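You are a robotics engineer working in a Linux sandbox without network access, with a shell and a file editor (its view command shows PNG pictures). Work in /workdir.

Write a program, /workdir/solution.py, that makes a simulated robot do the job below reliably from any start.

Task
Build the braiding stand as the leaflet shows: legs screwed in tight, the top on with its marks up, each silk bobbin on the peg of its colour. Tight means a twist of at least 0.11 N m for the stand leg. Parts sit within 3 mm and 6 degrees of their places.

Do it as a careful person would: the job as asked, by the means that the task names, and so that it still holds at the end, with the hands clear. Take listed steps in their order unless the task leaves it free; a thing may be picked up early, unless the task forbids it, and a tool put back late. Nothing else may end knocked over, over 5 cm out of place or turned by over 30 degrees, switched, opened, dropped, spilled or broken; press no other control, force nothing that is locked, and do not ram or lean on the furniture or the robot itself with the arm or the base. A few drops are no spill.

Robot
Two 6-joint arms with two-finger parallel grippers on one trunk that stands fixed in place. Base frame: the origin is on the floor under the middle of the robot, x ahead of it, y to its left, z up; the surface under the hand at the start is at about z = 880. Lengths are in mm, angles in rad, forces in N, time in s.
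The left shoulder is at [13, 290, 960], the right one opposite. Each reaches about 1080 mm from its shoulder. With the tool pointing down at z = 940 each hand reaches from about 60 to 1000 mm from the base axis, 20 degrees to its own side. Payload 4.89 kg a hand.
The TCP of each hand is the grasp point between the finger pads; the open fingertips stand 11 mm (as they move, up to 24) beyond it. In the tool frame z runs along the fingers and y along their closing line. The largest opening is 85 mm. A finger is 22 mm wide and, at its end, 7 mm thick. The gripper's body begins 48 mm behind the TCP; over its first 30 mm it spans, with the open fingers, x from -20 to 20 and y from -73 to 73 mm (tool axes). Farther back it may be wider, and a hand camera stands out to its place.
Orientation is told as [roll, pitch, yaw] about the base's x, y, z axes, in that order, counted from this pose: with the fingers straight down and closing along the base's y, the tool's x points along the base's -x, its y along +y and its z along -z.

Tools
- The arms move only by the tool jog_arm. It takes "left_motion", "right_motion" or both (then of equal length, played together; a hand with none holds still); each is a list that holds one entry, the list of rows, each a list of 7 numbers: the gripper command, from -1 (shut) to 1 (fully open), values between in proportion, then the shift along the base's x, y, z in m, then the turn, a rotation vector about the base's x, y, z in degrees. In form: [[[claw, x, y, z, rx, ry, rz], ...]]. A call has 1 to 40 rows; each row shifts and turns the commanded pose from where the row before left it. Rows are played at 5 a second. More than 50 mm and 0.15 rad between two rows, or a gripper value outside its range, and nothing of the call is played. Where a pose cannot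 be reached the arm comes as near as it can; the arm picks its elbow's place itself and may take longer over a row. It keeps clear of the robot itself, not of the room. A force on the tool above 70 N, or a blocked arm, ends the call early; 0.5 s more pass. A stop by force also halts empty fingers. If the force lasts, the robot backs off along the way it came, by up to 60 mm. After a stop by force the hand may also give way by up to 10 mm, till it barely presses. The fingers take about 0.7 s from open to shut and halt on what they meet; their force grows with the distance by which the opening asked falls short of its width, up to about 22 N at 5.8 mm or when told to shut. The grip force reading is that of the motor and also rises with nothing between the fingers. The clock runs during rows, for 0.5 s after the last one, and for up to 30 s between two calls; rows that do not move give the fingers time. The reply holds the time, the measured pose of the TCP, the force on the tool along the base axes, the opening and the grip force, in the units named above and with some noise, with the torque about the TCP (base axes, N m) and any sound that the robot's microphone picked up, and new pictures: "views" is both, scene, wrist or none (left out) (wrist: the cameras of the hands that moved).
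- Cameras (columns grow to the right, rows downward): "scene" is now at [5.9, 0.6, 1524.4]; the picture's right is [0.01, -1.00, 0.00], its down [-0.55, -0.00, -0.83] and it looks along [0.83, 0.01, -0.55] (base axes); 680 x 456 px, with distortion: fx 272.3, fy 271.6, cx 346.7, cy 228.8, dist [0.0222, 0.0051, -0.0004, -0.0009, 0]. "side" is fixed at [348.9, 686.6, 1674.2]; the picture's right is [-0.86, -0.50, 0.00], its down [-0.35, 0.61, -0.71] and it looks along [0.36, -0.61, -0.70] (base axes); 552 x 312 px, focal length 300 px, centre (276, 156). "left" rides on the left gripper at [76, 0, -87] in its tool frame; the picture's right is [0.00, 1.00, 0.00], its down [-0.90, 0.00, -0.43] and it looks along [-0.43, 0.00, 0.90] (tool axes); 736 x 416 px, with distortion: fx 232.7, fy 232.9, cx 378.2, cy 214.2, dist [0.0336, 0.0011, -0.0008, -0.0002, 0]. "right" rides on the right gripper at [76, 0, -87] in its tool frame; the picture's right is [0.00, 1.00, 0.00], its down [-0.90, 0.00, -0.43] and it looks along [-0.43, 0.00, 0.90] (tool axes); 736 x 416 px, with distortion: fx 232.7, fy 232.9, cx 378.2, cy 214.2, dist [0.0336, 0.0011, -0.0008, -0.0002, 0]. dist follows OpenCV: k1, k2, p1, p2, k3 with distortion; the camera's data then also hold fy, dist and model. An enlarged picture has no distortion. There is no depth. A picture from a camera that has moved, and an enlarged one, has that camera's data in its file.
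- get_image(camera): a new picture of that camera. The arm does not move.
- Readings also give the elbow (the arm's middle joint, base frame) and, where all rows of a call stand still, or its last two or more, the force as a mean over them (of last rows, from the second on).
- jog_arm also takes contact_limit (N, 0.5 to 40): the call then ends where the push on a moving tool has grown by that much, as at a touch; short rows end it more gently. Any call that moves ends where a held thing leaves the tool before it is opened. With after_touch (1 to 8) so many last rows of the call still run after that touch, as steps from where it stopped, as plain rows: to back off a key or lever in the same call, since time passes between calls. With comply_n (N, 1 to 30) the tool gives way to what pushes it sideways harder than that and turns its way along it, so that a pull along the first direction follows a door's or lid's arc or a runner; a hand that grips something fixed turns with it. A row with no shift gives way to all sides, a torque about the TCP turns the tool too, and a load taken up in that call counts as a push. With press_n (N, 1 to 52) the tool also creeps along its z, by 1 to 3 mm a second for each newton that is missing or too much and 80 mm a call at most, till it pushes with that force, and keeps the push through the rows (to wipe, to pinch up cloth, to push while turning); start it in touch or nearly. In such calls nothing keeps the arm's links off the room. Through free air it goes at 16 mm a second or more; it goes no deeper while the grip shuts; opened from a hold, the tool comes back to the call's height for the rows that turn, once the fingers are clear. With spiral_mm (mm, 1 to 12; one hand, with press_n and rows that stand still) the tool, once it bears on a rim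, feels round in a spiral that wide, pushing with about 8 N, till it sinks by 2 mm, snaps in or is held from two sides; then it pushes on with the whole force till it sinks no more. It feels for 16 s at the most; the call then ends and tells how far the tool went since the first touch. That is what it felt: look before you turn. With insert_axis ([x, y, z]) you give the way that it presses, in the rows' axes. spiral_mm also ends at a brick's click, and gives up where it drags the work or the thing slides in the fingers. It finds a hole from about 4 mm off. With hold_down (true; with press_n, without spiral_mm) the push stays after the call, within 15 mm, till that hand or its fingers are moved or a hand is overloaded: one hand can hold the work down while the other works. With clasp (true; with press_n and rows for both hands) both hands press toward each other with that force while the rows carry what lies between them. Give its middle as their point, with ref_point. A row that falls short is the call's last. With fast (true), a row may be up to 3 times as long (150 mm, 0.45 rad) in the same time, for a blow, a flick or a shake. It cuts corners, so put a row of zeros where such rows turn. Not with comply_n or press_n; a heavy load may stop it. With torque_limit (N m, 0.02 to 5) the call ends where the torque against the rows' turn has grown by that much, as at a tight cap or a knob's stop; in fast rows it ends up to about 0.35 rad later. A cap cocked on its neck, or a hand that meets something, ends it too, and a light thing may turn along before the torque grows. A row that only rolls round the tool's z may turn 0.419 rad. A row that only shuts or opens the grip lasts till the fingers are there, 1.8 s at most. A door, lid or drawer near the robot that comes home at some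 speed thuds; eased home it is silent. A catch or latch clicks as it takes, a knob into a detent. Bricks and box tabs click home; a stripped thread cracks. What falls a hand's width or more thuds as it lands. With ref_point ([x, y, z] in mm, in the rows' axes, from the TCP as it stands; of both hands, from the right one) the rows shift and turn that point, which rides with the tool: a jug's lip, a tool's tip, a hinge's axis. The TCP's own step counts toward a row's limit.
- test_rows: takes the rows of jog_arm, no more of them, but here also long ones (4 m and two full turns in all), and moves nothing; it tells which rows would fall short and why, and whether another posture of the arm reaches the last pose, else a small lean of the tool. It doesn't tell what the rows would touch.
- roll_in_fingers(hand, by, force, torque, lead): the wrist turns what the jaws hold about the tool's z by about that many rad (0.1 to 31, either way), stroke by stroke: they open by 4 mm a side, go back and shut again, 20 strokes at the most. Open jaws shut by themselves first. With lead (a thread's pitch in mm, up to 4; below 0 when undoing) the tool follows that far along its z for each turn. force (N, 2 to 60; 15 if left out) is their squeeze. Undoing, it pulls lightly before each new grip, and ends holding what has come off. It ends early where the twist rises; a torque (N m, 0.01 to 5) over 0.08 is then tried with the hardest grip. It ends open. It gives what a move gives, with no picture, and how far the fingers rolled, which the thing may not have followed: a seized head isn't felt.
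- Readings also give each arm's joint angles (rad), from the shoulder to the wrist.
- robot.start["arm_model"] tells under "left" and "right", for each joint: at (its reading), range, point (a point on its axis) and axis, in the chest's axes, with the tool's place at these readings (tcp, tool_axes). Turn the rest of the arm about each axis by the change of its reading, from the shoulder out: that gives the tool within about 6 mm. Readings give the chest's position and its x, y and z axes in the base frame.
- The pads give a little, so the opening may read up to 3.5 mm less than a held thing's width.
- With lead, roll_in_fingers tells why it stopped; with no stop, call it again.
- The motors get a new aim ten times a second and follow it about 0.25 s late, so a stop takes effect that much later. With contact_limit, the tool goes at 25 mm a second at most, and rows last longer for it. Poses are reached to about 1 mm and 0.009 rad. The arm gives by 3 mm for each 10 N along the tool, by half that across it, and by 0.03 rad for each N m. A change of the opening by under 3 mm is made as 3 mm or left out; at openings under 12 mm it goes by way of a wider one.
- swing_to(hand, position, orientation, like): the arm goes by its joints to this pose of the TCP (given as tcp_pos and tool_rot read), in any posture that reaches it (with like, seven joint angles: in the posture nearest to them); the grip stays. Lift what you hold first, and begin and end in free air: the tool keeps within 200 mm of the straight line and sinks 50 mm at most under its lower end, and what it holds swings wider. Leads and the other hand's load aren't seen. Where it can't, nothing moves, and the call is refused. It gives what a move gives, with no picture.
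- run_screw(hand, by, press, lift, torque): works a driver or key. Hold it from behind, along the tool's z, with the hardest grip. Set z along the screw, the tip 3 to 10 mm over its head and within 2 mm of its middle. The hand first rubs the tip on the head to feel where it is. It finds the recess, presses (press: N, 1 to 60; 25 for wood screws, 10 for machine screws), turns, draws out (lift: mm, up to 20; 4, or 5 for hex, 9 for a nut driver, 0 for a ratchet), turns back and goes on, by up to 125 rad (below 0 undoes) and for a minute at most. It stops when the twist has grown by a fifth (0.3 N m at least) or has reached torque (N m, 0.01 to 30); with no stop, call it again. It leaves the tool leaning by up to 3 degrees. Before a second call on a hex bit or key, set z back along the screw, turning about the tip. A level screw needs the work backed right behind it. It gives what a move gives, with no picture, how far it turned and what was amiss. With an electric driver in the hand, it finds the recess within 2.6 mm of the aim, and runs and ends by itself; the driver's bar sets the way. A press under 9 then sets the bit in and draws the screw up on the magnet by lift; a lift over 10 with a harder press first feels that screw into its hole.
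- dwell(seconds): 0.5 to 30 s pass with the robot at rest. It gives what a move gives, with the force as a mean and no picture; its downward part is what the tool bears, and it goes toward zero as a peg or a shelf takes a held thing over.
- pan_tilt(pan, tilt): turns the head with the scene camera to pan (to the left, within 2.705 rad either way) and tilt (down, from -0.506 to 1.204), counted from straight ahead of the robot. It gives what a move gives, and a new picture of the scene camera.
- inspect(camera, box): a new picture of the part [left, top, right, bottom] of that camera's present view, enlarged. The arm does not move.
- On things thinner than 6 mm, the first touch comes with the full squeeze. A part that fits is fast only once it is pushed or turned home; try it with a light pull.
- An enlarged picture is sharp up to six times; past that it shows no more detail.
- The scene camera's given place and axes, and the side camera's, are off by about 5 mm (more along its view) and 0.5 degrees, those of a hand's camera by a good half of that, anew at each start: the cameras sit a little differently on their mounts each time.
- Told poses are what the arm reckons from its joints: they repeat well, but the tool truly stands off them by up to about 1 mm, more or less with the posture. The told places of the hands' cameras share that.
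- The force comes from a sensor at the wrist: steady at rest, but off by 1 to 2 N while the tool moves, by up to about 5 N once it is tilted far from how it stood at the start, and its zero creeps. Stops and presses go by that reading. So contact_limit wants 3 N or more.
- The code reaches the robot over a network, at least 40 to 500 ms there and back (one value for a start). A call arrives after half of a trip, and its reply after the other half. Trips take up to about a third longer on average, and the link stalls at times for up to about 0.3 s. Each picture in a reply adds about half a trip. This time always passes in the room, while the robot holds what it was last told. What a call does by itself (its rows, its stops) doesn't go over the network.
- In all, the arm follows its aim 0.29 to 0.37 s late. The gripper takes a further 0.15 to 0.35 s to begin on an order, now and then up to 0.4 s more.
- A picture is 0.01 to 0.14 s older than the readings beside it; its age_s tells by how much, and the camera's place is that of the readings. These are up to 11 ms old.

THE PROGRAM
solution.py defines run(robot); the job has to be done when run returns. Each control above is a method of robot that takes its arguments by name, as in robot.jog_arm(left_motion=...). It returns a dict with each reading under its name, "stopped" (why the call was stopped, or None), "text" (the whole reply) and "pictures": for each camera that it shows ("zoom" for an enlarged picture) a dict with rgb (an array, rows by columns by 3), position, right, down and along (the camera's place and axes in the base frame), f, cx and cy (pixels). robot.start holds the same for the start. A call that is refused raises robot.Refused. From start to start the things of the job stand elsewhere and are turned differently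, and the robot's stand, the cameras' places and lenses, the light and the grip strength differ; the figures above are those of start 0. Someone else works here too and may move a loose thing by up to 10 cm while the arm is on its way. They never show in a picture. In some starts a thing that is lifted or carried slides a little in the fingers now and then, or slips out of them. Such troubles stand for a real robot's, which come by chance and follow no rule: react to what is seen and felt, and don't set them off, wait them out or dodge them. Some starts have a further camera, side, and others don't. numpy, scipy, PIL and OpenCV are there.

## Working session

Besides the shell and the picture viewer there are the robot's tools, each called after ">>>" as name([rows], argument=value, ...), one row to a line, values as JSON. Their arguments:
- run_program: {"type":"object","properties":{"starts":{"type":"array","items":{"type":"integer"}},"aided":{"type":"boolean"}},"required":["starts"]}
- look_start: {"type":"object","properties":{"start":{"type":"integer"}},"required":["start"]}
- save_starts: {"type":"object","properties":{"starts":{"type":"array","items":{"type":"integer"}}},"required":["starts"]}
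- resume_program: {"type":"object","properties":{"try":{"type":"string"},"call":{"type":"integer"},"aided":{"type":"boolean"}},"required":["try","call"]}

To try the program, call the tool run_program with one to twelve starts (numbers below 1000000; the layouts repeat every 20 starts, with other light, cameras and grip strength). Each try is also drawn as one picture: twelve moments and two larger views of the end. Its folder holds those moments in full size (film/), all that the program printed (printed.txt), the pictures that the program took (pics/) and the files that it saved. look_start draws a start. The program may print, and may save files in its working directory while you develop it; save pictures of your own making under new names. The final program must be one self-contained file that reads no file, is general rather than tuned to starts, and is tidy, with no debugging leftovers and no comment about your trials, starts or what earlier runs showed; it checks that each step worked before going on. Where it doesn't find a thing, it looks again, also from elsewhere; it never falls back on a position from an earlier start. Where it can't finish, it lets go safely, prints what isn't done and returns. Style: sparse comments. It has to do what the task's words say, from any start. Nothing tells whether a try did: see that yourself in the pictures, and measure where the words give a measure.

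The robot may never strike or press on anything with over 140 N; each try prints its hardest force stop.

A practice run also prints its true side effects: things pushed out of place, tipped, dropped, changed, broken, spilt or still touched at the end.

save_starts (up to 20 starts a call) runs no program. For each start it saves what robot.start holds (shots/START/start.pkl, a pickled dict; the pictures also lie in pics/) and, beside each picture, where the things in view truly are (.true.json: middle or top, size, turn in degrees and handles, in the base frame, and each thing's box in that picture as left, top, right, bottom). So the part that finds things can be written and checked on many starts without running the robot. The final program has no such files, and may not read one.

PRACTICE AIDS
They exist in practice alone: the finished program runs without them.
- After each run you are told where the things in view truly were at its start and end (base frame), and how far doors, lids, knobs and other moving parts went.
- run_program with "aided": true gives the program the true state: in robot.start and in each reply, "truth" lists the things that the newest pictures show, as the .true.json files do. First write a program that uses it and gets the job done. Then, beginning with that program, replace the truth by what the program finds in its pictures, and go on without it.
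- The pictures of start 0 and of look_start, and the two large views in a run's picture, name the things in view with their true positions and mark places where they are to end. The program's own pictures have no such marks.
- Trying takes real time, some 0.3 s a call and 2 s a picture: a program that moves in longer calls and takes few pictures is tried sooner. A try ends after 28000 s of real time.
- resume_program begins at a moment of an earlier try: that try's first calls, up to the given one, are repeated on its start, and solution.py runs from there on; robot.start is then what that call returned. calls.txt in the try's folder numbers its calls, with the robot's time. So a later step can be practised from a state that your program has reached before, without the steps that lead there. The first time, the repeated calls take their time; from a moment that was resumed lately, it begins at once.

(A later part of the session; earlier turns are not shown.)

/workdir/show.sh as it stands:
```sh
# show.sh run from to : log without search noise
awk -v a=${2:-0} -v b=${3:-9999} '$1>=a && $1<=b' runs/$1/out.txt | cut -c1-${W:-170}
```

>>> run_program(starts=[100,101,102,103,104,105,106,107,108,109,110,111], aided=true)

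```text
start 100: the program ran to its end; ended at 693 s after 313 calls; force stops 0; side effects: none; picture: runs/012_start100/film.png
truly, at the start (base frame, mm): round stand top middle [704.0, 359.0, 901.0], turned -34.0 degrees; silk bobbin middle [783.0, -13.0, 912.0], turned -179.0 degrees; silk bobbin middle [640.0, -279.0, 912.0], turned -84.0 degrees; silk bobbin middle [787.0, -111.0, 912.0], turned -88.0 degrees; silk bobbin middle [745.0, 103.0, 912.0], turned -61.0 degrees; stand leg middle [770.0, -175.0, 988.0], turned -90.0 degrees; stand leg middle [770.0, -235.0, 988.0], turned -90.0 degrees; stand leg middle [770.0, -295.0, 988.0], turned -90.0 degrees; stand leg middle [770.0, -355.0, 988.0], turned -90.0 degrees; braiding stand base middle [602.0, 15.0, 917.0], turned -90.0 degrees; braiding stand board middle [670.0, 15.0, 895.0], turned -90.0 degrees; paste dauber middle [850.0, 270.0, 909.0], turned 90.0 degrees; bag sealer plug middle [743.0, -620.0, 965.0], turned -90.0 degrees
truly, at the end (base frame, mm): round stand top middle [602.0, 15.0, 1075.0], turned -90.0 degrees; silk bobbin middle [567.0, 117.0, 936.0], turned -48.0 degrees; silk bobbin middle [638.0, 117.0, 936.0], turned -114.0 degrees; silk bobbin middle [638.0, -86.0, 936.0], turned -39.0 degrees; silk bobbin middle [567.0, -87.0, 936.0], turned -4.0 degrees; stand leg middle [565.0, -22.0, 994.0], turned -127.0 degrees; stand leg middle [639.0, 52.0, 994.0], turned -57.0 degrees; stand leg middle [565.0, 52.0, 994.0], turned -2.0 degrees; stand leg middle [639.0, -22.0, 994.0], turned -40.0 degrees; button packet middle [360.0, -620.0, 883.0], turned -90.0 degrees; repair ticket middle [370.0, 660.0, 881.0], turned -90.0 degrees; rubber stamp middle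 [470.0, 660.0, 919.0], turned -90.0 degrees; gummed tape dispenser lever middle [505.0, 822.0, 1066.0], turned to -0.0 degrees (shut 0.0, open 65.0); bag sealer arm middle [460.0, -834.0, 1020.0], turned to 20.0 degrees (shut 20.0, open 0.0)
truly, parts that move: gummed tape dispenser lever turns from 0 (shut) to 65 (open) degrees: -0 at the start, -0 to -0 on the way, -0 at the end; bag sealer arm turns from 20 (shut) to 0 (open) degrees: 20 at the start, 20 to 20 on the way, 20 at the end; packing table top center drawer slides from 0 (shut) to 288 (open) mm: 0 at the start, 0 to 0 on the way, 0 at the end; card embosser roller yoke slides from 0 (shut) to 4 (open) mm: 0 at the start, 0 to 0 on the way, 0 at the end; card embosser lower roller turns from 0 (shut) to 360 (open) degrees: 0 at the start, 0 to 0 on the way, 0 at the end; card embosser roller turns from 0 (shut) to 360 (open) degrees: 0 at the start, 0 to 0 on the way, 0 at the end
Trouble: the leg slipped out of the fingers
Trouble: the leg has moved
Trouble: the leg has moved
Trouble: the top slipped out of the fingers
Trouble: the red bobbin slipped out of the fingers
Trouble: the yellow bobbin slipped out of the fingers
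The stand is built.
clock 692.3 calls 316 real 4023

start 101: the program ran to its end; ended at 716 s after 319 calls; force stops 0; side effects: none; picture: runs/012_start101/film.png
truly, at the start (base frame, mm): round stand top middle [671.0, 342.0, 901.0], turned 89.0 degrees; silk bobbin middle [737.0, -5.0, 912.0], turned 76.0 degrees; silk bobbin middle [565.0, -138.0, 912.0], turned -125.0 degrees; silk bobbin middle [661.0, 116.0, 912.0], turned 95.0 degrees; silk bobbin middle [738.0, 125.0, 912.0], turned -21.0 degrees; stand leg middle [720.0, -125.0, 988.0], turned -90.0 degrees; stand leg middle [720.0, -185.0, 988.0], turned -90.0 degrees; stand leg middle [720.0, -245.0, 988.0], turned -90.0 degrees; stand leg middle [720.0, -305.0, 988.0], turned -90.0 degrees; braiding stand base middle [552.0, 65.0, 917.0], turned -90.0 degrees; braiding stand board middle [620.0, 65.0, 895.0], turned -90.0 degrees; bag sealer plug middle [693.0, -570.0, 965.0], turned -90.0 degrees
truly, at the end (base frame, mm): round stand top middle [549.0, 65.0, 1075.0], turned 89.0 degrees; silk bobbin middle [515.0, 167.0, 936.0], turned -48.0 degrees; silk bobbin middle [587.0, 165.0, 936.0], turned -98.0 degrees; silk bobbin middle [582.0, -38.0, 936.0], turned 22.0 degrees; silk bobbin middle [511.0, -36.0, 936.0], turned 53.0 degrees; stand leg middle [587.0, 101.0, 994.0], turned -11.0 degrees; stand leg middle [513.0, 102.0, 994.0], turned 4.0 degrees; stand leg middle [585.0, 27.0, 994.0], turned -98.0 degrees; stand leg middle [511.0, 28.0, 994.0], turned -25.0 degrees; button packet middle [310.0, -570.0, 883.0], turned -90.0 degrees; bag sealer arm middle [410.0, -784.0, 1020.0], turned to 20.0 degrees (shut 20.0, open 0.0); rubber stamp middle [420.0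, 710.0, 919.0], turned -90.0 degrees; repair ticket middle [320.0, 710.0, 881.0], turned -90.0 degrees; bag sealer middle [372.0, -810.0, 927.0], turned -90.0 degrees; bag sealer cord middle [556.0, -704.0, 887.0]; bag sealer plug middle [693.0, -570.0, 965.0], turned -90.0 degrees
truly, parts that move: bag sealer arm turns from 20 (shut) to 0 (open) degrees: 20 at the start, 20 to 20 on the way, 20 at the end; packing table top center drawer slides from 0 (shut) to 288 (open) mm: 0 at the start, 0 to 0 on the way, 0 at the end; gummed tape dispenser lever turns from 0 (shut) to 65 (open) degrees: -0 at the start, -0 to -0 on the way, -0 at the end; button press lever turns from -55 (shut) to -5 (open) degrees: -55 at the start, -55 to -55 on the way, -55 at the end; card embosser roller yoke slides from 0 (shut) to 4 (open) mm: 0 at the start, 0 to 0 on the way, 0 at the end
Trouble: the leg slipped out of the fingers
Trouble: the top slipped out of the fingers
Trouble: the yellow bobbin slipped out of the fingers
Trouble: the red bobbin slipped out of the fingers
The stand is built.
clock 715.5 calls 323 real 4293

start 102: the program ran to its end; ended at 669 s after 300 calls; force stops 0; side effects: none; picture: runs/012_start102/film.png
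truly, at the start (base frame, mm): round stand top middle [701.0, 486.0, 901.0], turned 127.0 degrees; silk bobbin middle [573.0, -43.0, 912.0], turned -151.0 degrees; silk bobbin middle [699.0, -81.0, 912.0], turned -127.0 degrees; silk bobbin middle [724.0, 92.0, 912.0], turned -140.0 degrees; silk bobbin middle [848.0, 268.0, 897.0], turned 83.0 degrees; stand leg middle [770.0, -25.0, 988.0], turned -90.0 degrees; stand leg middle [770.0, -85.0, 988.0], turned -90.0 degrees; stand leg middle [770.0, -145.0, 988.0], turned -90.0 degrees; stand leg middle [770.0, -205.0, 988.0], turned -90.0 degrees; bag sealer arm middle [460.0, -684.0, 1020.0], turned to 20.0 degrees (shut 20.0, open 0.0); braiding stand base middle [602.0, 165.0, 917.0], turned -90.0 degrees; bag sealer middle [423.0, -710.0, 927.0], turned -90.0 degrees; button packet middle [360.0, -470.0, 883.0], turned -90.0 degrees; braiding stand board middle [670.0, 165.0, 895.0], turned -90.0 degrees; bag sealer timer dial middle [430.0, -830.0, 912.0], turned to 0.0 degrees (shut 0.0, open 210.0); bag sealer cord middle [607.0, -604.0, 887.0]
truly, at the end (base frame, mm): round stand top middle [602.0, 164.0, 1075.0], turned 179.0 degrees; silk bobbin middle [568.0, 266.0, 936.0], turned 144.0 degrees; silk bobbin middle [639.0, 266.0, 936.0], turned -109.0 degrees; silk bobbin middle [638.0, 62.0, 936.0], turned 37.0 degrees; silk bobbin middle [565.0, 62.0, 936.0], turned 68.0 degrees; stand leg middle [640.0, 201.0, 994.0], turned -82.0 degrees; stand leg middle [566.0, 202.0, 994.0], turned -54.0 degrees; stand leg middle [639.0, 127.0, 994.0], turned -22.0 degrees; stand leg middle [565.0, 128.0, 994.0], turned -39.0 degrees; bag sealer arm middle [460.0, -684.0, 1020.0], turned to 20.0 degrees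 (shut 20.0, open 0.0); button packet middle [360.0, -470.0, 883.0], turned -90.0 degrees; bag sealer middle [423.0, -710.0, 927.0], turned -90.0 degrees; bag sealer cord middle [607.0, -604.0, 887.0]; repair ticket middle [370.0, 810.0, 881.0], turned -90.0 degrees; bag sealer timer dial middle [430.0, -830.0, 912.0], turned to 0.0 degrees (shut 0.0, open 210.0); rubber stamp middle [470.0, 810.0, 919.0], turned -90.0 degrees
truly, parts that move: bag sealer arm turns from 20 (shut) to 0 (open) degrees: 20 at the start, 20 to 20 on the way, 20 at the end; bag sealer timer dial turns from 0 (shut) to 210 (open) degrees: 0 at the start, 0 to 0 on the way, 0 at the end; packing table top center drawer slides from 0 (shut) to 288 (open) mm: 0 at the start, 0 to 0 on the way, 0 at the end; button press ram slides from 0 (shut) to 44 (open) mm: -0 at the start, -0 to -0 on the way, -0 at the end; button press lever turns from -55 (shut) to -5 (open) degrees: -55 at the start, -55 to -55 on the way, -55 at the end; button press die tray slides from 0 (shut) to 85 (open) mm: 0 at the start, 0 to 0 on the way, 0 at the end; card embosser roller yoke slides from 0 (shut) to 4 (open) mm: 0 at the start, 0 to 0 on the way, 0 at the end; card embosser crank turns from 0 (shut) to 360 (open) degrees: 0 at the start, 0 to 0 on the way, 0 at the end
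Trouble: the top slipped out of the fingers
Trouble: the red bobbin slipped out of the fingers
Trouble: the green bobbin slipped out of the fingers
Trouble: the green bobbin slipped out of the fingers
The stand is built.
clock 668.4 calls 303 real 3876

start 103: the program ran to its end; ended at 605 s after 280 calls; force stops 0; side effects: none; picture: runs/012_start103/film.png
truly, at the start (base frame, mm): round stand top middle [620.0, 326.0, 901.0], turned -14.0 degrees; silk bobbin middle [663.0, 88.0, 912.0], turned -23.0 degrees; silk bobbin middle [667.0, -120.0, 912.0], turned -12.0 degrees; silk bobbin middle [757.0, 197.0, 912.0], turned -77.0 degrees; silk bobbin middle [671.0, 159.0, 912.0], turned 91.0 degrees; stand leg middle [720.0, -125.0, 988.0], turned -90.0 degrees; stand leg middle [720.0, -185.0, 988.0], turned -90.0 degrees; stand leg middle [720.0, -245.0, 988.0], turned -90.0 degrees; stand leg middle [720.0, -305.0, 988.0], turned -90.0 degrees; braiding stand base middle [552.0, 65.0, 917.0], turned -90.0 degrees; braiding stand board middle [620.0, 65.0, 895.0], turned -90.0 degrees; bag sealer plug middle [693.0, -570.0, 965.0], turned -90.0 degrees
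truly, at the end (base frame, mm): round stand top middle [552.0, 66.0, 1075.0], turned 0.0 degrees; silk bobbin middle [516.0, 168.0, 936.0], turned -105.0 degrees; silk bobbin middle [588.0, 168.0, 936.0], turned -57.0 degrees; silk bobbin middle [588.0, -35.0, 936.0], turned 33.0 degrees; silk bobbin middle [517.0, -36.0, 936.0], turned 150.0 degrees; stand leg middle [589.0, 103.0, 994.0], turned -13.0 degrees; stand leg middle [515.0, 103.0, 994.0], turned -6.0 degrees; stand leg middle [589.0, 29.0, 994.0], turned -21.0 degrees; stand leg middle [515.0, 29.0, 994.0], turned -24.0 degrees; button packet middle [310.0, -570.0, 883.0], turned -90.0 degrees; bag sealer arm middle [410.0, -784.0, 1020.0], turned to 20.0 degrees (shut 20.0, open 0.0); rubber stamp middle [420.0, 710.0, 919.0], turned -90.0 degrees; repair ticket middle [320.0, 710.0, 881.0], turned -90.0 degrees; gummed tape dispenser lever middle [455.0, 872.0, 1066.0], turned to -0.0 degrees (shut 0.0, open 65.0); bag sealer middle [372.0, -810.0, 927.0], turned -90.0 degrees; bag sealer cord middle [556.0, -704.0, 887.0]
truly, parts that move: gummed tape dispenser lever turns from 0 (shut) to 65 (open) degrees: -0 at the start, -0 to -0 on the way, -0 at the end; packing table top center drawer slides from 0 (shut) to 288 (open) mm: 0 at the start, 0 to 0 on the way, 0 at the end; button press ram slides from 0 (shut) to 44 (open) mm: -0 at the start, -0 to -0 on the way, -0 at the end; bag sealer arm turns from 20 (shut) to 0 (open) degrees: 20 at the start, 20 to 20 on the way, 20 at the end
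Trouble: the red bobbin slipped out of the fingers
Trouble: the red bobbin slipped out of the fingers
Trouble: the red bobbin slipped out of the fingers
Trouble: the red bobbin slipped out of the fingers
The stand is built.
clock 605.1 calls 282 real 3524

start 104: the program ran to its end; ended at 635 s after 299 calls; force stops 0; side effects: none; picture: runs/012_start104/film.png
truly, at the start (base frame, mm): round stand top middle [663.0, 331.0, 901.0], turned -158.0 degrees; silk bobbin middle [766.0, -122.0, 912.0], turned 125.0 degrees; silk bobbin middle [693.0, -222.0, 912.0], turned -130.0 degrees; silk bobbin middle [762.0, 84.0, 912.0], turned 132.0 degrees; silk bobbin middle [753.0, -23.0, 912.0], turned 178.0 degrees; stand leg middle [770.0, -175.0, 988.0], turned -90.0 degrees; stand leg middle [770.0, -235.0, 988.0], turned -90.0 degrees; stand leg middle [770.0, -295.0, 988.0], turned -90.0 degrees; stand leg middle [770.0, -355.0, 988.0], turned -90.0 degrees; bag sealer plug middle [743.0, -620.0, 965.0], turned -90.0 degrees; braiding stand base middle [602.0, 15.0, 917.0], turned -90.0 degrees; yellow t-shirt middle [939.0, -437.0, 918.0], its own corners (two of the hem, then the upper outer ends) [[858.0, -445.0, 886.0], [923.0, -432.0, 886.0], [988.0, -536.0, 886.0], [882.0, -369.0, 886.0]], the middle of its top edge [1019.0, -459.0, 886.0], 19% lying open; sewing basket middle [930.0, -452.0, 925.0], turned -90.0 degrees; braiding stand board middle [670.0, 15.0, 895.0], turned -90.0 degrees; button packet middle [360.0, -620.0, 883.0], turned -90.0 degrees
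truly, at the end (base frame, mm): round stand top middle [601.0, 17.0, 1075.0], turned -180.0 degrees; silk bobbin middle [565.0, 118.0, 936.0], turned -141.0 degrees; silk bobbin middle [638.0, 118.0, 936.0], turned 122.0 degrees; silk bobbin middle [638.0, -86.0, 936.0], turned 132.0 degrees; silk bobbin middle [566.0, -86.0, 936.0], turned 177.0 degrees; stand leg middle [638.0, 53.0, 994.0], turned -25.0 degrees; stand leg middle [564.0, 53.0, 994.0], turned -19.0 degrees; stand leg middle [639.0, -21.0, 994.0], turned 23.0 degrees; stand leg middle [565.0, -21.0, 994.0], turned -54.0 degrees; button packet middle [360.0, -620.0, 883.0], turned -90.0 degrees; repair ticket middle [370.0, 660.0, 881.0], turned -90.0 degrees; rubber stamp middle [470.0, 660.0, 919.0], turned -90.0 degrees; gummed tape dispenser lever middle [505.0, 822.0, 1066.0], turned to -0.0 degrees (shut 0.0, open 65.0); bag sealer arm middle [460.0, -834.0, 1020.0], turned to 20.0 degrees (shut 20.0, open 0.0)
truly, parts that move: gummed tape dispenser lever turns from 0 (shut) to 65 (open) degrees: -0 at the start, -0 to -0 on the way, -0 at the end; packing table top center drawer slides from 0 (shut) to 288 (open) mm: 0 at the start, 0 to 0 on the way, 0 at the end; card embosser roller yoke slides from 0 (shut) to 4 (open) mm: 0 at the start, 0 to 0 on the way, 0 at the end; bag sealer arm turns from 20 (shut) to 0 (open) degrees: 20 at the start, 20 to 20 on the way, 20 at the end
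Trouble: the top slipped out of the fingers
Trouble: the red bobbin slipped out of the fingers
Trouble: the red bobbin slipped out of the fingers
The stand is built.
clock 634.5 calls 302 real 3510

start 105: the program ran to its end; ended at 1155 s after 534 calls; force stops 0; side effects: braid yellow is still touched; picture: runs/012_start105/film.png
truly, at the start (base frame, mm): round stand top middle [649.0, 317.0, 901.0], turned 139.0 degrees; silk bobbin middle [716.0, -62.0, 912.0], turned 50.0 degrees; silk bobbin middle [641.0, -283.0, 912.0], turned 40.0 degrees; silk bobbin middle [786.0, -24.0, 912.0], turned -51.0 degrees; silk bobbin middle [725.0, 169.0, 912.0], turned 142.0 degrees; stand leg middle [770.0, -175.0, 988.0], turned -90.0 degrees; stand leg middle [770.0, -235.0, 988.0], turned -90.0 degrees; stand leg middle [770.0, -295.0, 988.0], turned -90.0 degrees; stand leg middle [770.0, -355.0, 988.0], turned -90.0 degrees; braiding stand base middle [602.0, 15.0, 917.0], turned -90.0 degrees; button packet middle [360.0, -620.0, 883.0], turned -90.0 degrees; braiding stand board middle [670.0, 15.0, 895.0], turned -90.0 degrees
truly, at the end (base frame, mm): round stand top middle [602.0, 16.0, 1075.0], turned 90.0 degrees; silk bobbin middle [566.0, 118.0, 936.0], turned 114.0 degrees; silk bobbin middle [639.0, 118.0, 936.0], turned -4.0 degrees; silk bobbin middle [329.0, -520.0, 1186.0], turned 27.0 degrees; silk bobbin middle [566.0, -86.0, 936.0], turned -144.0 degrees; stand leg middle [639.0, 53.0, 994.0], turned -23.0 degrees; stand leg middle [565.0, 53.0, 994.0], turned -69.0 degrees; stand leg middle [639.0, -21.0, 994.0], turned -13.0 degrees; stand leg middle [565.0, -21.0, 994.0], turned -50.0 degrees; button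 packet middle [360.0, -620.0, 883.0], turned -90.0 degrees; repair ticket middle [370.0, 660.0, 881.0], turned -90.0 degrees; rubber stamp middle [470.0, 660.0, 919.0], turned -90.0 degrees; gummed tape dispenser lever middle [505.0, 822.0, 1066.0], turned to -0.0 degrees (shut 0.0, open 65.0); bag sealer arm middle [460.0, -834.0, 1020.0], turned to 20.0 degrees (shut 20.0, open 0.0)
truly, parts that move: gummed tape dispenser lever turns from 0 (shut) to 65 (open) degrees: -0 at the start, -0 to -0 on the way, -0 at the end; packing table top center drawer slides from 0 (shut) to 288 (open) mm: 0 at the start, 0 to 0 on the way, 0 at the end; bag sealer arm turns from 20 (shut) to 0 (open) degrees: 20 at the start, 20 to 20 on the way, 20 at the end
Trouble: the leg slipped out of the fingers
Trouble: the leg slipped out of the fingers
Trouble: the red bobbin slipped out of the fingers
Trouble: the yellow bobbin slipped out of the fingers
Trouble: the yellow bobbin does not go into its place
Trouble: the yellow bobbin does not go into its place
Trouble: the yellow bobbin does not go into its place
Trouble: the yellow bobbin does not go into its place
1, in outlooks
    yield self.tile(spot)
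          ~~~~~~~~~^^^^^^
  File "solution.py", line 1125, in tile
    return self.scene.close(self.scene_eye, point, 170)
           ~~~~~~~~~~~~~~~~^^^^^^^^^^^^^^^^^^^^^^^^^^^^
  File "solution.py", line 659, in close
    return View(self.robot.inspect(camera=self.name, box=box)['pictures']['zoom'], self.mount)
                ~~~~~~~~~~~~~~~~~~^^^^^^^^^^^^^^^^^^^^^^^^^^^
  File "solution.py", line 1650, in call
    if _S['clock'] > CLOCK: raise RuntimeError('too long')
                            ^^^^^^^^^^^^^^^^^^^^^^^^^^^^^^
RuntimeError: too long

clock 1154.8 calls 539 real 6337

start 106: the program ran to its end; ended at 668 s after 276 calls; force stops 0; side effects: none; picture: runs/012_start106/film.png
truly, at the start (base frame, mm): round stand top middle [689.0, 471.0, 901.0], turned -92.0 degrees; silk bobbin middle [803.0, 33.0, 912.0], turned -88.0 degrees; silk bobbin middle [676.0, -93.0, 912.0], turned 60.0 degrees; silk bobbin middle [736.0, 297.0, 912.0], turned -153.0 degrees; silk bobbin middle [735.0, 124.0, 912.0], turned 162.0 degrees; stand leg middle [770.0, -25.0, 988.0], turned -90.0 degrees; stand leg middle [770.0, -85.0, 988.0], turned -90.0 degrees; stand leg middle [770.0, -145.0, 988.0], turned -90.0 degrees; stand leg middle [770.0, -205.0, 988.0], turned -90.0 degrees; braiding stand base middle [602.0, 165.0, 917.0], turned -90.0 degrees; braiding stand board middle [670.0, 165.0, 895.0], turned -90.0 degrees
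truly, at the end (base frame, mm): round stand top middle [603.0, 165.0, 1075.0], turned -180.0 degrees; silk bobbin middle [567.0, 266.0, 936.0], turned -175.0 degrees; silk bobbin middle [639.0, 266.0, 936.0], turned 59.0 degrees; silk bobbin middle [638.0, 62.0, 936.0], turned -153.0 degrees; silk bobbin middle [567.0, 63.0, 936.0], turned -48.0 degrees; stand leg middle [639.0, 201.0, 994.0], turned -83.0 degrees; stand leg middle [565.0, 201.0, 994.0], turned -52.0 degrees; stand leg middle [639.0, 127.0, 994.0], turned -8.0 degrees; stand leg middle [565.0, 127.0, 994.0], turned 36.0 degrees; bag sealer arm middle [460.0, -684.0, 1020.0], turned to 20.0 degrees (shut 20.0, open 0.0); button packet middle [360.0, -470.0, 883.0], turned -90.0 degrees; bag sealer middle [422.0, -710.0, 927.0], turned -90.0 degrees; bag sealer cord middle [606.0, -604.0, 887.0]; repair ticket middle [370.0, 810.0, 881.0], turned -90.0 degrees; bag sealer timer dial middle [430.0, -830.0, 912.0], turned to 0.0 degrees (shut 0.0, open 210.0); rubber stamp middle [470.0, 810.0, 919.0], turned -90.0 degrees
truly, parts that move: bag sealer arm turns from 20 (shut) to 0 (open) degrees: 20 at the start, 20 to 20 on the way, 20 at the end; packing table top center drawer slides from 0 (shut) to 288 (open) mm: 0 at the start, 0 to 0 on the way, 0 at the end; button press ram slides from 0 (shut) to 44 (open) mm: -0 at the start, -0 to -0 on the way, -0 at the end; button press lever turns from -55 (shut) to -5 (open) degrees: -55 at the start, -55 to -55 on the way, -55 at the end; button press die tray slides from 0 (shut) to 85 (open) mm: 0 at the start, 0 to 0 on the way, 0 at the end; bag sealer timer dial turns from 0 (shut) to 210 (open) degrees: 0 at the start, 0 to 0 on the way, 0 at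 the end
Trouble: the top slipped out of the fingers
Trouble: the blue bobbin slipped out of the fingers
Trouble: the blue bobbin slipped out of the fingers
The stand is built.
clock 667.6 calls 279 real 4295

start 107: the program ran to its end; ended at 688 s after 308 calls; force stops 0; side effects: none; picture: runs/012_start107/film.png
truly, at the start (base frame, mm): round stand top middle [671.0, 354.0, 901.0], turned 3.0 degrees; silk bobbin middle [778.0, 29.0, 912.0], turned -77.0 degrees; silk bobbin middle [704.0, -147.0, 912.0], turned 95.0 degrees; silk bobbin middle [773.0, 174.0, 912.0], turned 78.0 degrees; silk bobbin middle [708.0, 63.0, 912.0], turned -91.0 degrees; stand leg middle [770.0, -75.0, 988.0], turned -90.0 degrees; stand leg middle [770.0, -135.0, 988.0], turned -90.0 degrees; stand leg middle [770.0, -195.0, 988.0], turned -90.0 degrees; stand leg middle [770.0, -255.0, 988.0], turned -90.0 degrees; bag sealer arm middle [460.0, -734.0, 1020.0], turned to 20.0 degrees (shut 20.0, open 0.0); bag sealer middle [422.0, -760.0, 927.0], turned -90.0 degrees; button packet middle [360.0, -520.0, 883.0], turned -90.0 degrees; braiding stand base middle [602.0, 115.0, 917.0], turned -90.0 degrees; bag sealer timer dial middle [430.0, -880.0, 912.0], turned to 0.0 degrees (shut 0.0, open 210.0); bag sealer cord middle [606.0, -654.0, 887.0]
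truly, at the end (base frame, mm): round stand top middle [603.0, 116.0, 1075.0], turned -1.0 degrees; silk bobbin middle [569.0, 219.0, 936.0], turned -53.0 degrees; silk bobbin middle [641.0, 217.0, 936.0], turned 43.0 degrees; silk bobbin middle [638.0, 14.0, 936.0], turned 92.0 degrees; silk bobbin middle [566.0, 15.0, 936.0], turned 94.0 degrees; stand leg middle [641.0, 153.0, 994.0], turned -21.0 degrees; stand leg middle [567.0, 154.0, 994.0], turned 23.0 degrees; stand leg middle [640.0, 79.0, 994.0], turned 21.0 degrees; stand leg middle [566.0, 80.0, 994.0], turned -68.0 degrees; bag sealer arm middle [460.0, -734.0, 1020.0], turned to 20.0 degrees (shut 20.0, open 0.0); button packet middle [360.0, -520.0, 883.0], turned -90.0 degrees; bag sealer middle [422.0, -760.0, 927.0], turned -90.0 degrees; repair ticket middle [370.0, 760.0, 881.0], turned -90.0 degrees; rubber stamp middle [470.0, 760.0, 919.0], turned -90.0 degrees; bag sealer cord middle [606.0, -654.0, 887.0]
truly, parts that move: bag sealer arm turns from 20 (shut) to 0 (open) degrees: 20 at the start, 20 to 20 on the way, 20 at the end; bag sealer timer dial turns from 0 (shut) to 210 (open) degrees: 0 at the start, 0 to 0 on the way, 0 at the end; packing table top center drawer slides from 0 (shut) to 288 (open) mm: 0 at the start, 0 to 0 on the way, 0 at the end; button press lever turns from -55 (shut) to -5 (open) degrees: -55 at the start, -55 to -55 on the way, -55 at the end; card embosser roller yoke slides from 0 (shut) to 4 (open) mm: 0 at the start, 0 to 0 on the way, 0 at the end
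Trouble: the leg slipped out of the fingers
Trouble: the top slipped out of the fingers
Trouble: the blue bobbin slipped out of the fingers
Trouble: the red bobbin slipped out of the fingers
The stand is built.
clock 687.3 calls 312 real 4257

start 108: the program ran to its end; ended at 645 s after 284 calls; force stops 0; side effects: none; picture: runs/012_start108/film.png
truly, at the start (base frame, mm): round stand top middle [704.0, 332.0, 901.0], turned 74.0 degrees; silk bobbin middle [626.0, -123.0, 912.0], turned 171.0 degrees; silk bobbin middle [749.0, -111.0, 912.0], turned 16.0 degrees; silk bobbin middle [844.0, 117.0, 912.0], turned -136.0 degrees; silk bobbin middle [847.0, 211.0, 912.0], turned -9.0 degrees; stand leg middle [820.0, -125.0, 988.0], turned -90.0 degrees; stand leg middle [820.0, -185.0, 988.0], turned -90.0 degrees; stand leg middle [820.0, -245.0, 988.0], turned -90.0 degrees; stand leg middle [820.0, -305.0, 988.0], turned -90.0 degrees; braiding stand base middle [652.0, 65.0, 917.0], turned -90.0 degrees; braiding stand board middle [720.0, 65.0, 895.0], turned -90.0 degrees
truly, at the end (base frame, mm): round stand top middle [650.0, 65.0, 1075.0], turned 91.0 degrees; silk bobbin middle [614.0, 166.0, 936.0], turned -158.0 degrees; silk bobbin middle [751.0, -112.0, 912.0], turned 17.0 degrees; silk bobbin middle [687.0, -37.0, 936.0], turned -15.0 degrees; silk bobbin middle [716.0, -95.0, 909.0], turned -5.0 degrees; stand leg middle [687.0, 102.0, 994.0], turned 145.0 degrees; stand leg middle [613.0, 101.0, 994.0], turned -54.0 degrees; stand leg middle [687.0, 28.0, 994.0], turned 9.0 degrees; stand leg middle [613.0, 27.0, 994.0], turned 37.0 degrees; braiding stand base middle [650.0, 64.0, 917.0], turned -89.0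 degrees; braiding stand board middle [720.0, 65.0, 895.0], turned -90.0 degrees; leaflet middle [993.0, -67.0, 1013.0], turned -91.0 degrees; repair ticket middle [420.0, 710.0, 881.0], turned -90.0 degrees; rubber stamp middle [520.0, 710.0, 919.0], turned -90.0 degrees; yellow t-shirt middle [989.0, -388.0, 918.0], its own corners (two of the hem, then the upper outer ends) [[907.0, -396.0, 886.0], [973.0, -383.0, 886.0], [1037.0, -486.0, 886.0], [931.0, -320.0, 886.0]], the middle of its top edge [1069.0, -409.0, 886.0], 19% lying open; gummed tape dispenser lever middle [555.0, 872.0, 1066.0], turned to -0.0 degrees (shut 0.0, open 65.0)
truly, parts that move: bag sealer arm turns from 20 (shut) to 0 (open) degrees: 20 at the start, 20 to 20 on the way, 20 at the end; gummed tape dispenser lever turns from 0 (shut) to 65 (open) degrees: -0 at the start, -0 to -0 on the way, -0 at the end; packing table top center drawer slides from 0 (shut) to 288 (open) mm: 0 at the start, 0 to 0 on the way, 0 at the end; card embosser roller yoke slides from 0 (shut) to 4 (open) mm: 0 at the start, 0 to 0 on the way, 0 at the end; card embosser roller turns from 0 (shut) to 360 (open) degrees: 0 at the start, 0 to 0 on the way, 0 at the end; card embosser lower roller turns from 0 (shut) to 360 (open) degrees: 0 at the start, 0 to 0 on the way, 0 at the end; button press lever turns from -55 (shut) to -5 (open) degrees: -55 at the start, -55 to -55 on the way, -55 at the end
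Trouble: the leg slipped out of the fingers
Trouble: the leg slipped out of the fingers
Trouble: the blue bobbin is held so that it cannot be set down
Trouble: no hand can bring the blue bobbin to its place
Trouble: no hand can bring the blue bobbin to its place
Trouble: no hand can bring the blue bobbin to its place
Trouble: no hand can bring the blue bobbin to its place
Trouble: no hand can bring the blue bobbin to its place
Trouble: no hand can bring the blue bobbin to its place
Trouble: the green bobbin slipped out of the fingers
Trouble: no hand can bring the green bobbin to its place
Trouble: no hand can bring the green bobbin to its place
Trouble: no hand can bring the green bobbin to its place
Trouble: no hand can bring the green bobbin to its place
  ~~~~^^^^^^^^^^^^^^^
  File "solution.py", line 1626, in run
    job.build()
    ~~~~~~~~~^^
  File "solution.py", line 1617, in build
    if not (bobbin.done or self.persist(self.fit, bobbin, seats)):
                           ~~~~~~~~~~~~^^^^^^^^^^^^^^^^^^^^^^^^^
  File "solution.py", line 1598, in persist
    self.note(trouble)
    ~~~~~~~~~^^^^^^^^^
  File "solution.py", line 1691, in g
    if _S['notes'] > LIMIT: say('ABORT', *a); raise RuntimeError('too many troubles')
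                                              ^^^^^^^^^^^^^^^^^^^^^^^^^^^^^^^^^^^^^^^
RuntimeError: too many troubles

clock 644.5 calls 287 real 3665

start 109: the program ran to its end; ended at 775 s after 347 calls; force stops 0; side effects: none; picture: runs/012_start109/film.png
truly, at the start (base frame, mm): round stand top middle [580.0, 348.0, 901.0], turned 121.0 degrees; silk bobbin middle [665.0, -78.0, 912.0], turned -46.0 degrees; silk bobbin middle [650.0, -231.0, 912.0], turned 90.0 degrees; silk bobbin middle [659.0, 91.0, 912.0], turned -134.0 degrees; silk bobbin middle [718.0, 218.0, 912.0], turned -78.0 degrees; stand leg middle [720.0, -125.0, 988.0], turned -90.0 degrees; stand leg middle [720.0, -185.0, 988.0], turned -90.0 degrees; stand leg middle [720.0, -245.0, 988.0], turned -90.0 degrees; stand leg middle [720.0, -305.0, 988.0], turned -90.0 degrees; braiding stand base middle [552.0, 65.0, 917.0], turned -90.0 degrees; braiding stand board middle [620.0, 65.0, 895.0], turned -90.0 degrees; paste dauber middle [800.0, 320.0, 909.0], turned 90.0 degrees
truly, at the end (base frame, mm): round stand top middle [551.0, 67.0, 1075.0], turned 90.0 degrees; silk bobbin middle [514.0, 168.0, 936.0], turned -158.0 degrees; silk bobbin middle [587.0, 168.0, 936.0], turned 36.0 degrees; silk bobbin middle [587.0, -35.0, 936.0], turned -158.0 degrees; silk bobbin middle [516.0, -36.0, 936.0], turned -94.0 degrees; stand leg middle [588.0, 104.0, 994.0], turned 4.0 degrees; stand leg middle [514.0, 103.0, 994.0], turned -25.0 degrees; stand leg middle [588.0, 30.0, 994.0], turned -44.0 degrees; stand leg middle [514.0, 29.0, 994.0], turned -35.0 degrees; button packet middle [310.0, -570.0, 883.0], turned -90.0 degrees; bag sealer arm middle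 [410.0, -784.0, 1020.0], turned to 20.0 degrees (shut 20.0, open 0.0); rubber stamp middle [420.0, 710.0, 919.0], turned -90.0 degrees; repair ticket middle [320.0, 710.0, 881.0], turned -90.0 degrees; gummed tape dispenser lever middle [455.0, 872.0, 1066.0], turned to -0.0 degrees (shut 0.0, open 65.0); bag sealer middle [373.0, -810.0, 927.0], turned -90.0 degrees; bag sealer cord middle [557.0, -704.0, 887.0]
truly, parts that move: gummed tape dispenser lever turns from 0 (shut) to 65 (open) degrees: -0 at the start, -0 to -0 on the way, -0 at the end; bag sealer arm turns from 20 (shut) to 0 (open) degrees: 20 at the start, 20 to 20 on the way, 20 at the end; packing table top center drawer slides from 0 (shut) to 288 (open) mm: 0 at the start, 0 to 0 on the way, 0 at the end; button press ram slides from 0 (shut) to 44 (open) mm: -0 at the start, -0 to -0 on the way, -0 at the end
Trouble: the leg slipped out of the fingers
Trouble: the leg slipped out of the fingers
Trouble: the top slipped out of the fingers
Trouble: the red bobbin slipped out of the fingers
Trouble: the red bobbin slipped out of the fingers
Trouble: the red bobbin slipped out of the fingers
Trouble: the red bobbin slipped out of the fingers
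The stand is built.
clock 774.8 calls 351 real 4509

start 110: the program ran to its end; ended at 489 s after 178 calls; force stops 0; side effects: none; picture: runs/012_start110/film.png
truly, at the start (base frame, mm): round stand top middle [742.0, 402.0, 901.0], turned -90.0 degrees; silk bobbin middle [664.0, -208.0, 912.0], turned -179.0 degrees; silk bobbin middle [594.0, -126.0, 912.0], turned 62.0 degrees; silk bobbin middle [796.0, 80.0, 912.0], turned 132.0 degrees; silk bobbin middle [740.0, 184.0, 912.0], turned 177.0 degrees; stand leg middle [770.0, -125.0, 988.0], turned -90.0 degrees; stand leg middle [770.0, -185.0, 988.0], turned -90.0 degrees; stand leg middle [770.0, -245.0, 988.0], turned -90.0 degrees; stand leg middle [770.0, -305.0, 988.0], turned -90.0 degrees; braiding stand base middle [602.0, 65.0, 917.0], turned -90.0 degrees; paste dauber middle [850.0, 320.0, 909.0], turned 90.0 degrees; braiding stand board middle [670.0, 65.0, 895.0], turned -90.0 degrees; bag sealer plug middle [743.0, -570.0, 965.0], turned -90.0 degrees; paste pot middle [860.0, 400.0, 894.0], turned -90.0 degrees; yellow t-shirt middle [939.0, -387.0, 918.0], its own corners (two of the hem, then the upper outer ends) [[858.0, -395.0, 886.0], [923.0, -382.0, 886.0], [988.0, -486.0, 886.0], [882.0, -319.0, 886.0]], the middle of its top edge [1019.0, -409.0, 886.0], 19% lying open; sewing basket middle [930.0, -402.0, 925.0], turned -90.0 degrees
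truly, at the end (base frame, mm): round stand top middle [742.0, 402.0, 901.0], turned -90.0 degrees; silk bobbin middle [664.0, -208.0, 912.0], turned -179.0 degrees; silk bobbin middle [594.0, -126.0, 912.0], turned 62.0 degrees; silk bobbin middle [796.0, 80.0, 912.0], turned 132.0 degrees; silk bobbin middle [740.0, 184.0, 912.0], turned 177.0 degrees; stand leg middle [640.0, 101.0, 994.0], turned -22.0 degrees; stand leg middle [691.0, 31.0, 904.0], turned -180.0 degrees; stand leg middle [566.0, 101.0, 994.0], turned -55.0 degrees; stand leg middle [640.0, 27.0, 994.0], turned 156.0 degrees; button packet middle [360.0, -570.0, 883.0], turned -90.0 degrees; bag sealer arm middle [460.0, -784.0, 1020.0], turned to 20.0 degrees (shut 20.0, open 0.0); repair ticket middle [370.0, 710.0, 881.0], turned -90.0 degrees; rubber stamp middle [470.0, 710.0, 919.0], turned -90.0 degrees; gummed tape dispenser lever middle [505.0, 872.0, 1066.0], turned to -0.0 degrees (shut 0.0, open 65.0); bag sealer middle [423.0, -810.0, 927.0], turned -90.0 degrees
truly, parts that move: bag sealer arm turns from 20 (shut) to 0 (open) degrees: 20 at the start, 20 to 20 on the way, 20 at the end; gummed tape dispenser lever turns from 0 (shut) to 65 (open) degrees: -0 at the start, -0 to -0 on the way, -0 at the end; packing table top center drawer slides from 0 (shut) to 288 (open) mm: 0 at the start, 0 to 0 on the way, 0 at the end; button press ram slides from 0 (shut) to 44 (open) mm: -0 at the start, -0 to -0 on the way, -0 at the end
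Trouble: the leg slipped out of the fingers
Trouble: no hand can take the leg where it is
Trouble: no hand can bring the leg to its place
Trouble: the leg slipped out of the fingers
Trouble: no hand can bring the leg to its place
Trouble: no hand can bring the leg to its place
Trouble: no hand can bring the leg to its place
Trouble: no hand can bring the leg to its place
Trouble: no hand can bring the leg to its place
Trouble: no hand can bring the leg to its place
Trouble: no hand can bring the leg to its place
Not in place: leg, top, red bobbin, blue bobbin, yellow bobbin, green bobbin
clock 489.1 calls 180 real 2680

start 111: the program ran to its end; ended at 627 s after 279 calls; force stops 0; side effects: none; picture: runs/012_start111/film.png
truly, at the start (base frame, mm): round stand top middle [629.0, 338.0, 901.0], turned -162.0 degrees; silk bobbin middle [738.0, -39.0, 912.0], turned -111.0 degrees; silk bobbin middle [584.0, -128.0, 912.0], turned -101.0 degrees; silk bobbin middle [617.0, -214.0, 912.0], turned -128.0 degrees; silk bobbin middle [678.0, 80.0, 912.0], turned -162.0 degrees; stand leg middle [720.0, -125.0, 988.0], turned -90.0 degrees; stand leg middle [720.0, -185.0, 988.0], turned -90.0 degrees; stand leg middle [720.0, -245.0, 988.0], turned -90.0 degrees; stand leg middle [720.0, -305.0, 988.0], turned -90.0 degrees; braiding stand base middle [552.0, 65.0, 917.0], turned -90.0 degrees; braiding stand board middle [620.0, 65.0, 895.0], turned -90.0 degrees; paste dauber middle [800.0, 320.0, 909.0], turned 90.0 degrees; paste pot middle [810.0, 400.0, 894.0], turned -90.0 degrees
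truly, at the end (base frame, mm): round stand top middle [552.0, 66.0, 1075.0], turned -180.0 degrees; silk bobbin middle [516.0, 166.0, 936.0], turned -91.0 degrees; silk bobbin middle [588.0, 167.0, 936.0], turned -70.0 degrees; silk bobbin middle [589.0, -36.0, 936.0], turned -112.0 degrees; silk bobbin middle [517.0, -37.0, 936.0], turned -129.0 degrees; stand leg middle [589.0, 102.0, 994.0], turned -9.0 degrees; stand leg middle [515.0, 102.0, 994.0], turned 39.0 degrees; stand leg middle [589.0, 28.0, 994.0], turned 9.0 degrees; stand leg middle [515.0, 28.0, 994.0], turned 39.0 degrees; button packet middle [310.0, -570.0, 883.0], turned -90.0 degrees; bag sealer arm middle [410.0, -784.0, 1020.0], turned to 20.0 degrees (shut 20.0, open 0.0); rubber stamp middle [420.0, 710.0, 919.0], turned -90.0 degrees; repair ticket middle [320.0, 710.0, 881.0], turned -90.0 degrees; gummed tape dispenser lever middle [455.0, 872.0, 1066.0], turned to -0.0 degrees (shut 0.0, open 65.0); bag sealer middle [372.0, -810.0, 927.0], turned -90.0 degrees; bag sealer cord middle [556.0, -704.0, 887.0]
truly, parts that move: gummed tape dispenser lever turns from 0 (shut) to 65 (open) degrees: -0 at the start, -0 to -0 on the way, -0 at the end; packing table top center drawer slides from 0 (shut) to 288 (open) mm: 0 at the start, 0 to 0 on the way, 0 at the end; card embosser roller yoke slides from 0 (shut) to 4 (open) mm: 0 at the start, 0 to 0 on the way, 0 at the end; card embosser roller turns from 0 (shut) to 360 (open) degrees: 0 at the start, 0 to 0 on the way, 0 at the end; bag sealer arm turns from 20 (shut) to 0 (open) degrees: 20 at the start, 20 to 20 on the way, 20 at the end
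Trouble: the top slipped out of the fingers
Trouble: the green bobbin slipped out of the fingers
Trouble: the green bobbin slipped out of the fingers
The stand is built.
clock 626.3 calls 282 real 3664
```

```bash
cd /workdir && cat > brief.sh <<'E'
# brief.sh run from to : log without jogs and weak locates
awk -v a=${2:-0} -v b=${3:-9999} '$1>=a && $1<=b' runs/$1/out.txt | grep -v ' jog ' | awk '/locate/{ if (n==$1) {if ($0 ~ / 0\.[0-9][0-9] moved/) {match($0,/ 0\.[0-9][0-9] moved/); s=substr($0,RSTART+1,4)+0; if (s>bs) {bs=s; bl=$0}}; next} ; if (bl!="") print bl; n=$1; match($0,/ 0\.[0-9][0-9] moved/); bs=substr($0,RSTART+1,4)+0; bl=$0; next} {if (bl!="") print bl; bl=""; n=-1; print} END{if (bl!="") print bl}' | sed 's/  */ /g' | cut -c1-${W:-150}
E
grep -n 'NOTE\|INJECT' runs/012_start105/out.txt | cut -c1-120; sh brief.sh 012_start105 290 345
```

```text
297:  96  226.8 INJECTED DROP at row 5 of 13
300:  99  233.6 NOTE the leg slipped out of the fingers
342: 114  262.1 INJECTED DROP at row 5 of 11
345: 117  268.4 NOTE the leg slipped out of the fingers
568: 237  528.0 INJECTED DROP at row 10 of 24
571: 240  536.8 NOTE the red bobbin slipped out of the fingers
661: 282  620.7 INJECTED DROP at row 3 of 9
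664: 285  627.1 NOTE the yellow bobbin slipped out of the fingers
862: 347  752.5 NOTE the yellow bobbin does not go into its place
1026: 395  852.9 NOTE the yellow bobbin does not go into its place
1190: 443  955.4 NOTE the yellow bobbin does not go into its place
1354: 491 1055.9 NOTE the yellow bobbin does not go into its place
 292 638.2 locate yellow bobbin 0.82 moved 1.1 [767.4 -78.2 909.7] tilt 89.9 yaw 98.6 ERR [0.4 0.8 0.7] (tilt 90 yaw 49.0)
 292 638.2 found yellow bobbin [767.4 -78.2 909.7] tilt 89.9 yaw 93.7 ERR [0.4 0.8 0.7] (tilt 90 yaw 49.0)
 292 638.2 found yellow bobbin [767.4 -78.2 909.7] tilt 89.9 yaw 93.7 ERR [0.4 0.8 0.7] (tilt 90 yaw 49.0)
 292 638.2 FIT yellow bobbin
 292 638.2 TAKE yellow bobbin
 292 638.2 PICK yellow bobbin
 293 643.9 SIGHT right yellow bobbin
 294 643.9 locate yellow bobbin 0.95 moved 1.3 [768.3 -78.5 910.5] tilt 89.8 yaw 107.3 ERR [1.3 0.5 1.5] (tilt 90 yaw 49.0)
 296 647.7 locate yellow bobbin 0.92 moved 0.4 [768.1 -78.6 910.1] tilt 89.7 yaw 119.8 ERR [1.1 0.4 1.1] (tilt 90 yaw 49.0)
 297 649.8 picked right lean 35 grip [ 0.26 -0.69 13.84]
 298 651.6 SIGHT_LOAD right
 299 651.6 locate yellow bobbin 0.90 moved 1.5 [768.9 -77.4 957.7] tilt 89.7 yaw 111.3 ERR [0.9 0.6 0.7] (tilt 90 yaw 49.0)
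 299 651.6 grip [-0.23 0.78 13.78] [ 0.82 -0. 0.57]
 299 651.6 SET_DOWN right base
 300 657.0 SIGHT_LOAD right
 301 657.0 locate yellow bobbin 0.70 moved 0.1 [637.7 -85.2 984.5] tilt 180.0 yaw 104.5 ERR [-0.3 -1.2 0.5] (tilt 1 yaw 121.0)
 301 657.0 grip [-0.27 0.86 13.76] [0.82 0. 0.57]
 302 657.0 SIGHT_BASE
 302 657.0 locate base 0.57 moved 1.6 [602.1 15.4 917.7] tilt 0.0 yaw -0.1 ERR [ 0.1 -0.6 0.7] (tilt 0 yaw -90.0)
 302 657.0 FIND base
 303 657.0 locate base 0.38 moved 10.8 [526.5 69.9 918.2] tilt 0.0 yaw 89.6 ERR [-75.5 53.9 1.2] (tilt 0 yaw -90.0)
 305 663.9 locate base 0.85 moved 3.3 [601.7 16.7 917.4] tilt 0.0 yaw 0.1
 305 663.9 found base [601.7 16.7 917.4] tilt 0.0 yaw 0.1
 306 669.6 SIGHT_LOAD right
 307 669.6 locate yellow bobbin 0.65 moved 0.0 [637.7 -84.3 985.5] tilt 180.0 yaw 105.1 ERR [-0.3 -1.3 0.5] (tilt 0 yaw 122.0)
 307 669.6 grip [-0.3 0.86 13.79] [0.82 0. 0.57]
 308 669.6 SIGHT_BASE
 308 669.6 locate base 0.56 moved 1.6 [602.5 15.4 917.5] tilt 0.0 yaw -0.2 ERR [ 0.5 -0.6 0.5] (tilt 0 yaw -90.0)
 308 669.6 FIND base
 309 669.6 locate base 0.33 moved 2.5 [556.5 68.1 917.1] tilt 0.0 yaw -35.0 ERR [-45.5 52.1 0.1] (tilt 0 yaw -90.0)
 311 677.4 locate base 0.78 moved 3.3 [601.5 16.7 917.6] tilt 0.0 yaw 0.1
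 311 677.4 found base [601.5 16.7 917.6] tilt 0.0 yaw 0.1
 312 683.1 SIGHT_LOAD right
 313 683.1 locate yellow bobbin 0.68 moved 0.0 [637.1 -84.6 984.4] tilt 180.0 yaw 105.1 ERR [ 0.1 -0.6 0.4] (tilt 0 yaw 122.0)
 313 683.1 grip [-0.32 0.85 13.75] [0.82 0. 0.58]
 314 683.1 SIGHT_BASE
 314 683.1 locate base 0.55 moved 1.4 [602.2 15.6 917.4] tilt 0.0 yaw -0.2 ERR [ 0.2 -0.4 0.4] (tilt 0 yaw -90.0)
 314 683.1 FIND base
 315 683.1 locate base 0.36 moved 5.3 [556. 75.2 916.4] tilt 0.0 yaw -36.4 ERR [-46. 59.2 -0.6] (tilt 0 yaw -90.0)
 317 689.8 locate base 0.81 moved 3.2 [601.5 16.8 917.5] tilt 0.0 yaw 0.1
 317 689.8 found base [601.5 16.8 917.5] tilt 0.0 yaw 0.1
 318 695.4 SIGHT_LOAD right
 319 695.4 locate yellow bobbin 0.70 moved 0.1 [637. -85.9 984.2] tilt 180.0 yaw 105.3 ERR [ 0. -0.9 0.2] (tilt 0 yaw 122.0)
 319 695.4 grip [-0.29 0.88 13.7 ] [0.82 0. 0.58]
 320 695.4 SIGHT_BASE
 320 695.4 locate base 0.55 moved 1.5 [602.2 15.4 917.5] tilt 0.0 yaw -0.2 ERR [ 0.2 -0.6 0.5] (tilt 0 yaw -90.0)
 320 695.4 FIND base
 321 695.4 locate base 0.35 moved 2.5 [551.8 69. 917.1] tilt 0.0 yaw -35.3 ERR [-50.2 53. 0.1] (tilt 0 yaw -90.0)
 323 702.2 locate base 0.78 moved 3.3 [601.4 16.8 917.6] tilt 0.0 yaw 0.1
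 323 702.2 found base [601.4 16.8 917.6] tilt 0.0 yaw 0.1
 324 707.8 SIGHT_LOAD right
 325 707.8 locate yellow bobbin 0.66 moved 0.1 [636.5 -84.6 985.6] tilt 180.0 yaw 105.0 ERR [-0.5 -0.6 0.6] (tilt 1 yaw 122.0)
 325 707.8 grip [-0.37 0.84 13.75] [0.82 0. 0.58]
 326 707.8 SIGHT_BASE
 326 707.8 locate base 0.55 moved 1.5 [602.1 15.4 917.6] tilt 0.0 yaw -0.1 ERR [ 0.1 -0.6 0.6] (tilt 0 yaw -90.0)
 326 707.8 FIND base
 327 707.8 locate base 0.33 moved 6.9 [523.9 107.5 906. ] tilt 0.0 yaw -71.7 ERR [-78.1 91.5 -11. ] (tilt 0 yaw -90.0)
 329 714.8 locate base 0.81 moved 3.3 [601.5 16.7 917.6] tilt 0.0 yaw 0.1
 329 714.8 found base [601.5 16.7 917.6] tilt 0.0 yaw 0.1
 330 720.4 SIGHT_LOAD right
 331 720.4 locate yellow bobbin 0.71 moved 0.1 [638.4 -86.2 985.5] tilt 180.0 yaw 105.2 ERR [-0.6 -1.2 0.5] (tilt 0 yaw 122.0)
 331 720.4 grip [-0.34 0.82 13.7 ] [0.82 0. 0.58]
 332 720.4 SIGHT_BASE
 332 720.4 locate base 0.57 moved 1.5 [602.2 15.4 917.7] tilt 0.0 yaw -0.2 ERR [ 0.2 -0.6 0.7] (tilt 0 yaw -90.0)
 332 720.4 FIND base
 333 720.4 locate base 0.49 moved 22.4 [1019.5 842.3 907.1] tilt 0.0 yaw 54.6 ERR [417.5 826.3 -9.9] (tilt 0 yaw -90.0)
 335 727.0 locate base 0.81 moved 3.2 [601.5 16.9 917.6] tilt 0.0 yaw 0.1
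 335 727.0 found base [601.5 16.9 917.6] tilt 0.0 yaw 0.1
 336 733.2 SIGHT_LOAD right
 337 733.2 locate yellow bobbin 0.67 moved 0.1 [638.2 -84.7 984.4] tilt 180.0 yaw 105.2 ERR [-0.8 -0.7 0.4] (tilt 0 yaw 122.0)
 337 733.2 grip [-0.38 0.86 13.69] [0.82 0. 0.58]
 338 733.2 SIGHT_BASE
 338 733.2 locate base 0.56 moved 1.9 [602.2 15.2 917.8] tilt 0.0 yaw -0.2 ERR [ 0.2 -0.8 0.8] (tilt 0 yaw -90.0)
 338 733.2 FIND base
 339 733.2 locate base 0.35 moved 4.0 [556.9 70.8 917.3] tilt 0.0 yaw -37.1 ERR [-45.1 54.8 0.3] (tilt 0 yaw -90.0)
 341 740.1 locate base 0.76 moved 3.3 [601.5 16.8 917.5] tilt 0.0 yaw 0.1
 341 740.1 found base [601.5 16.8 917.5] tilt 0.0 yaw 0.1
 342 745.5 SIGHT_LOAD right
 343 745.5 locate yellow bobbin 0.68 moved 0.1 [636.9 -85.7 985.3] tilt 180.0 yaw 105.2 ERR [-0.1 -0.7 1.3] (tilt 1 yaw 122.0)
 343 745.5 grip [-0.44 0.84 13.73] [0.82 0. 0.58]
 344 745.5 SIGHT_BASE
 344 745.5 locate base 0.57 moved 1.5 [602.1 15.4 917.4] tilt 0.0 yaw -0.1 ERR [ 0.1 -0.6 0.4] (tilt 0 yaw -90.0)
 344 745.5 FIND base
 345 745.5 locate base 0.29 moved 0.9 [553.1 68. 917.3] tilt 0.0 yaw -35.7 ERR [-48.9 52. 0.3] (tilt 0 yaw -90.0)
```

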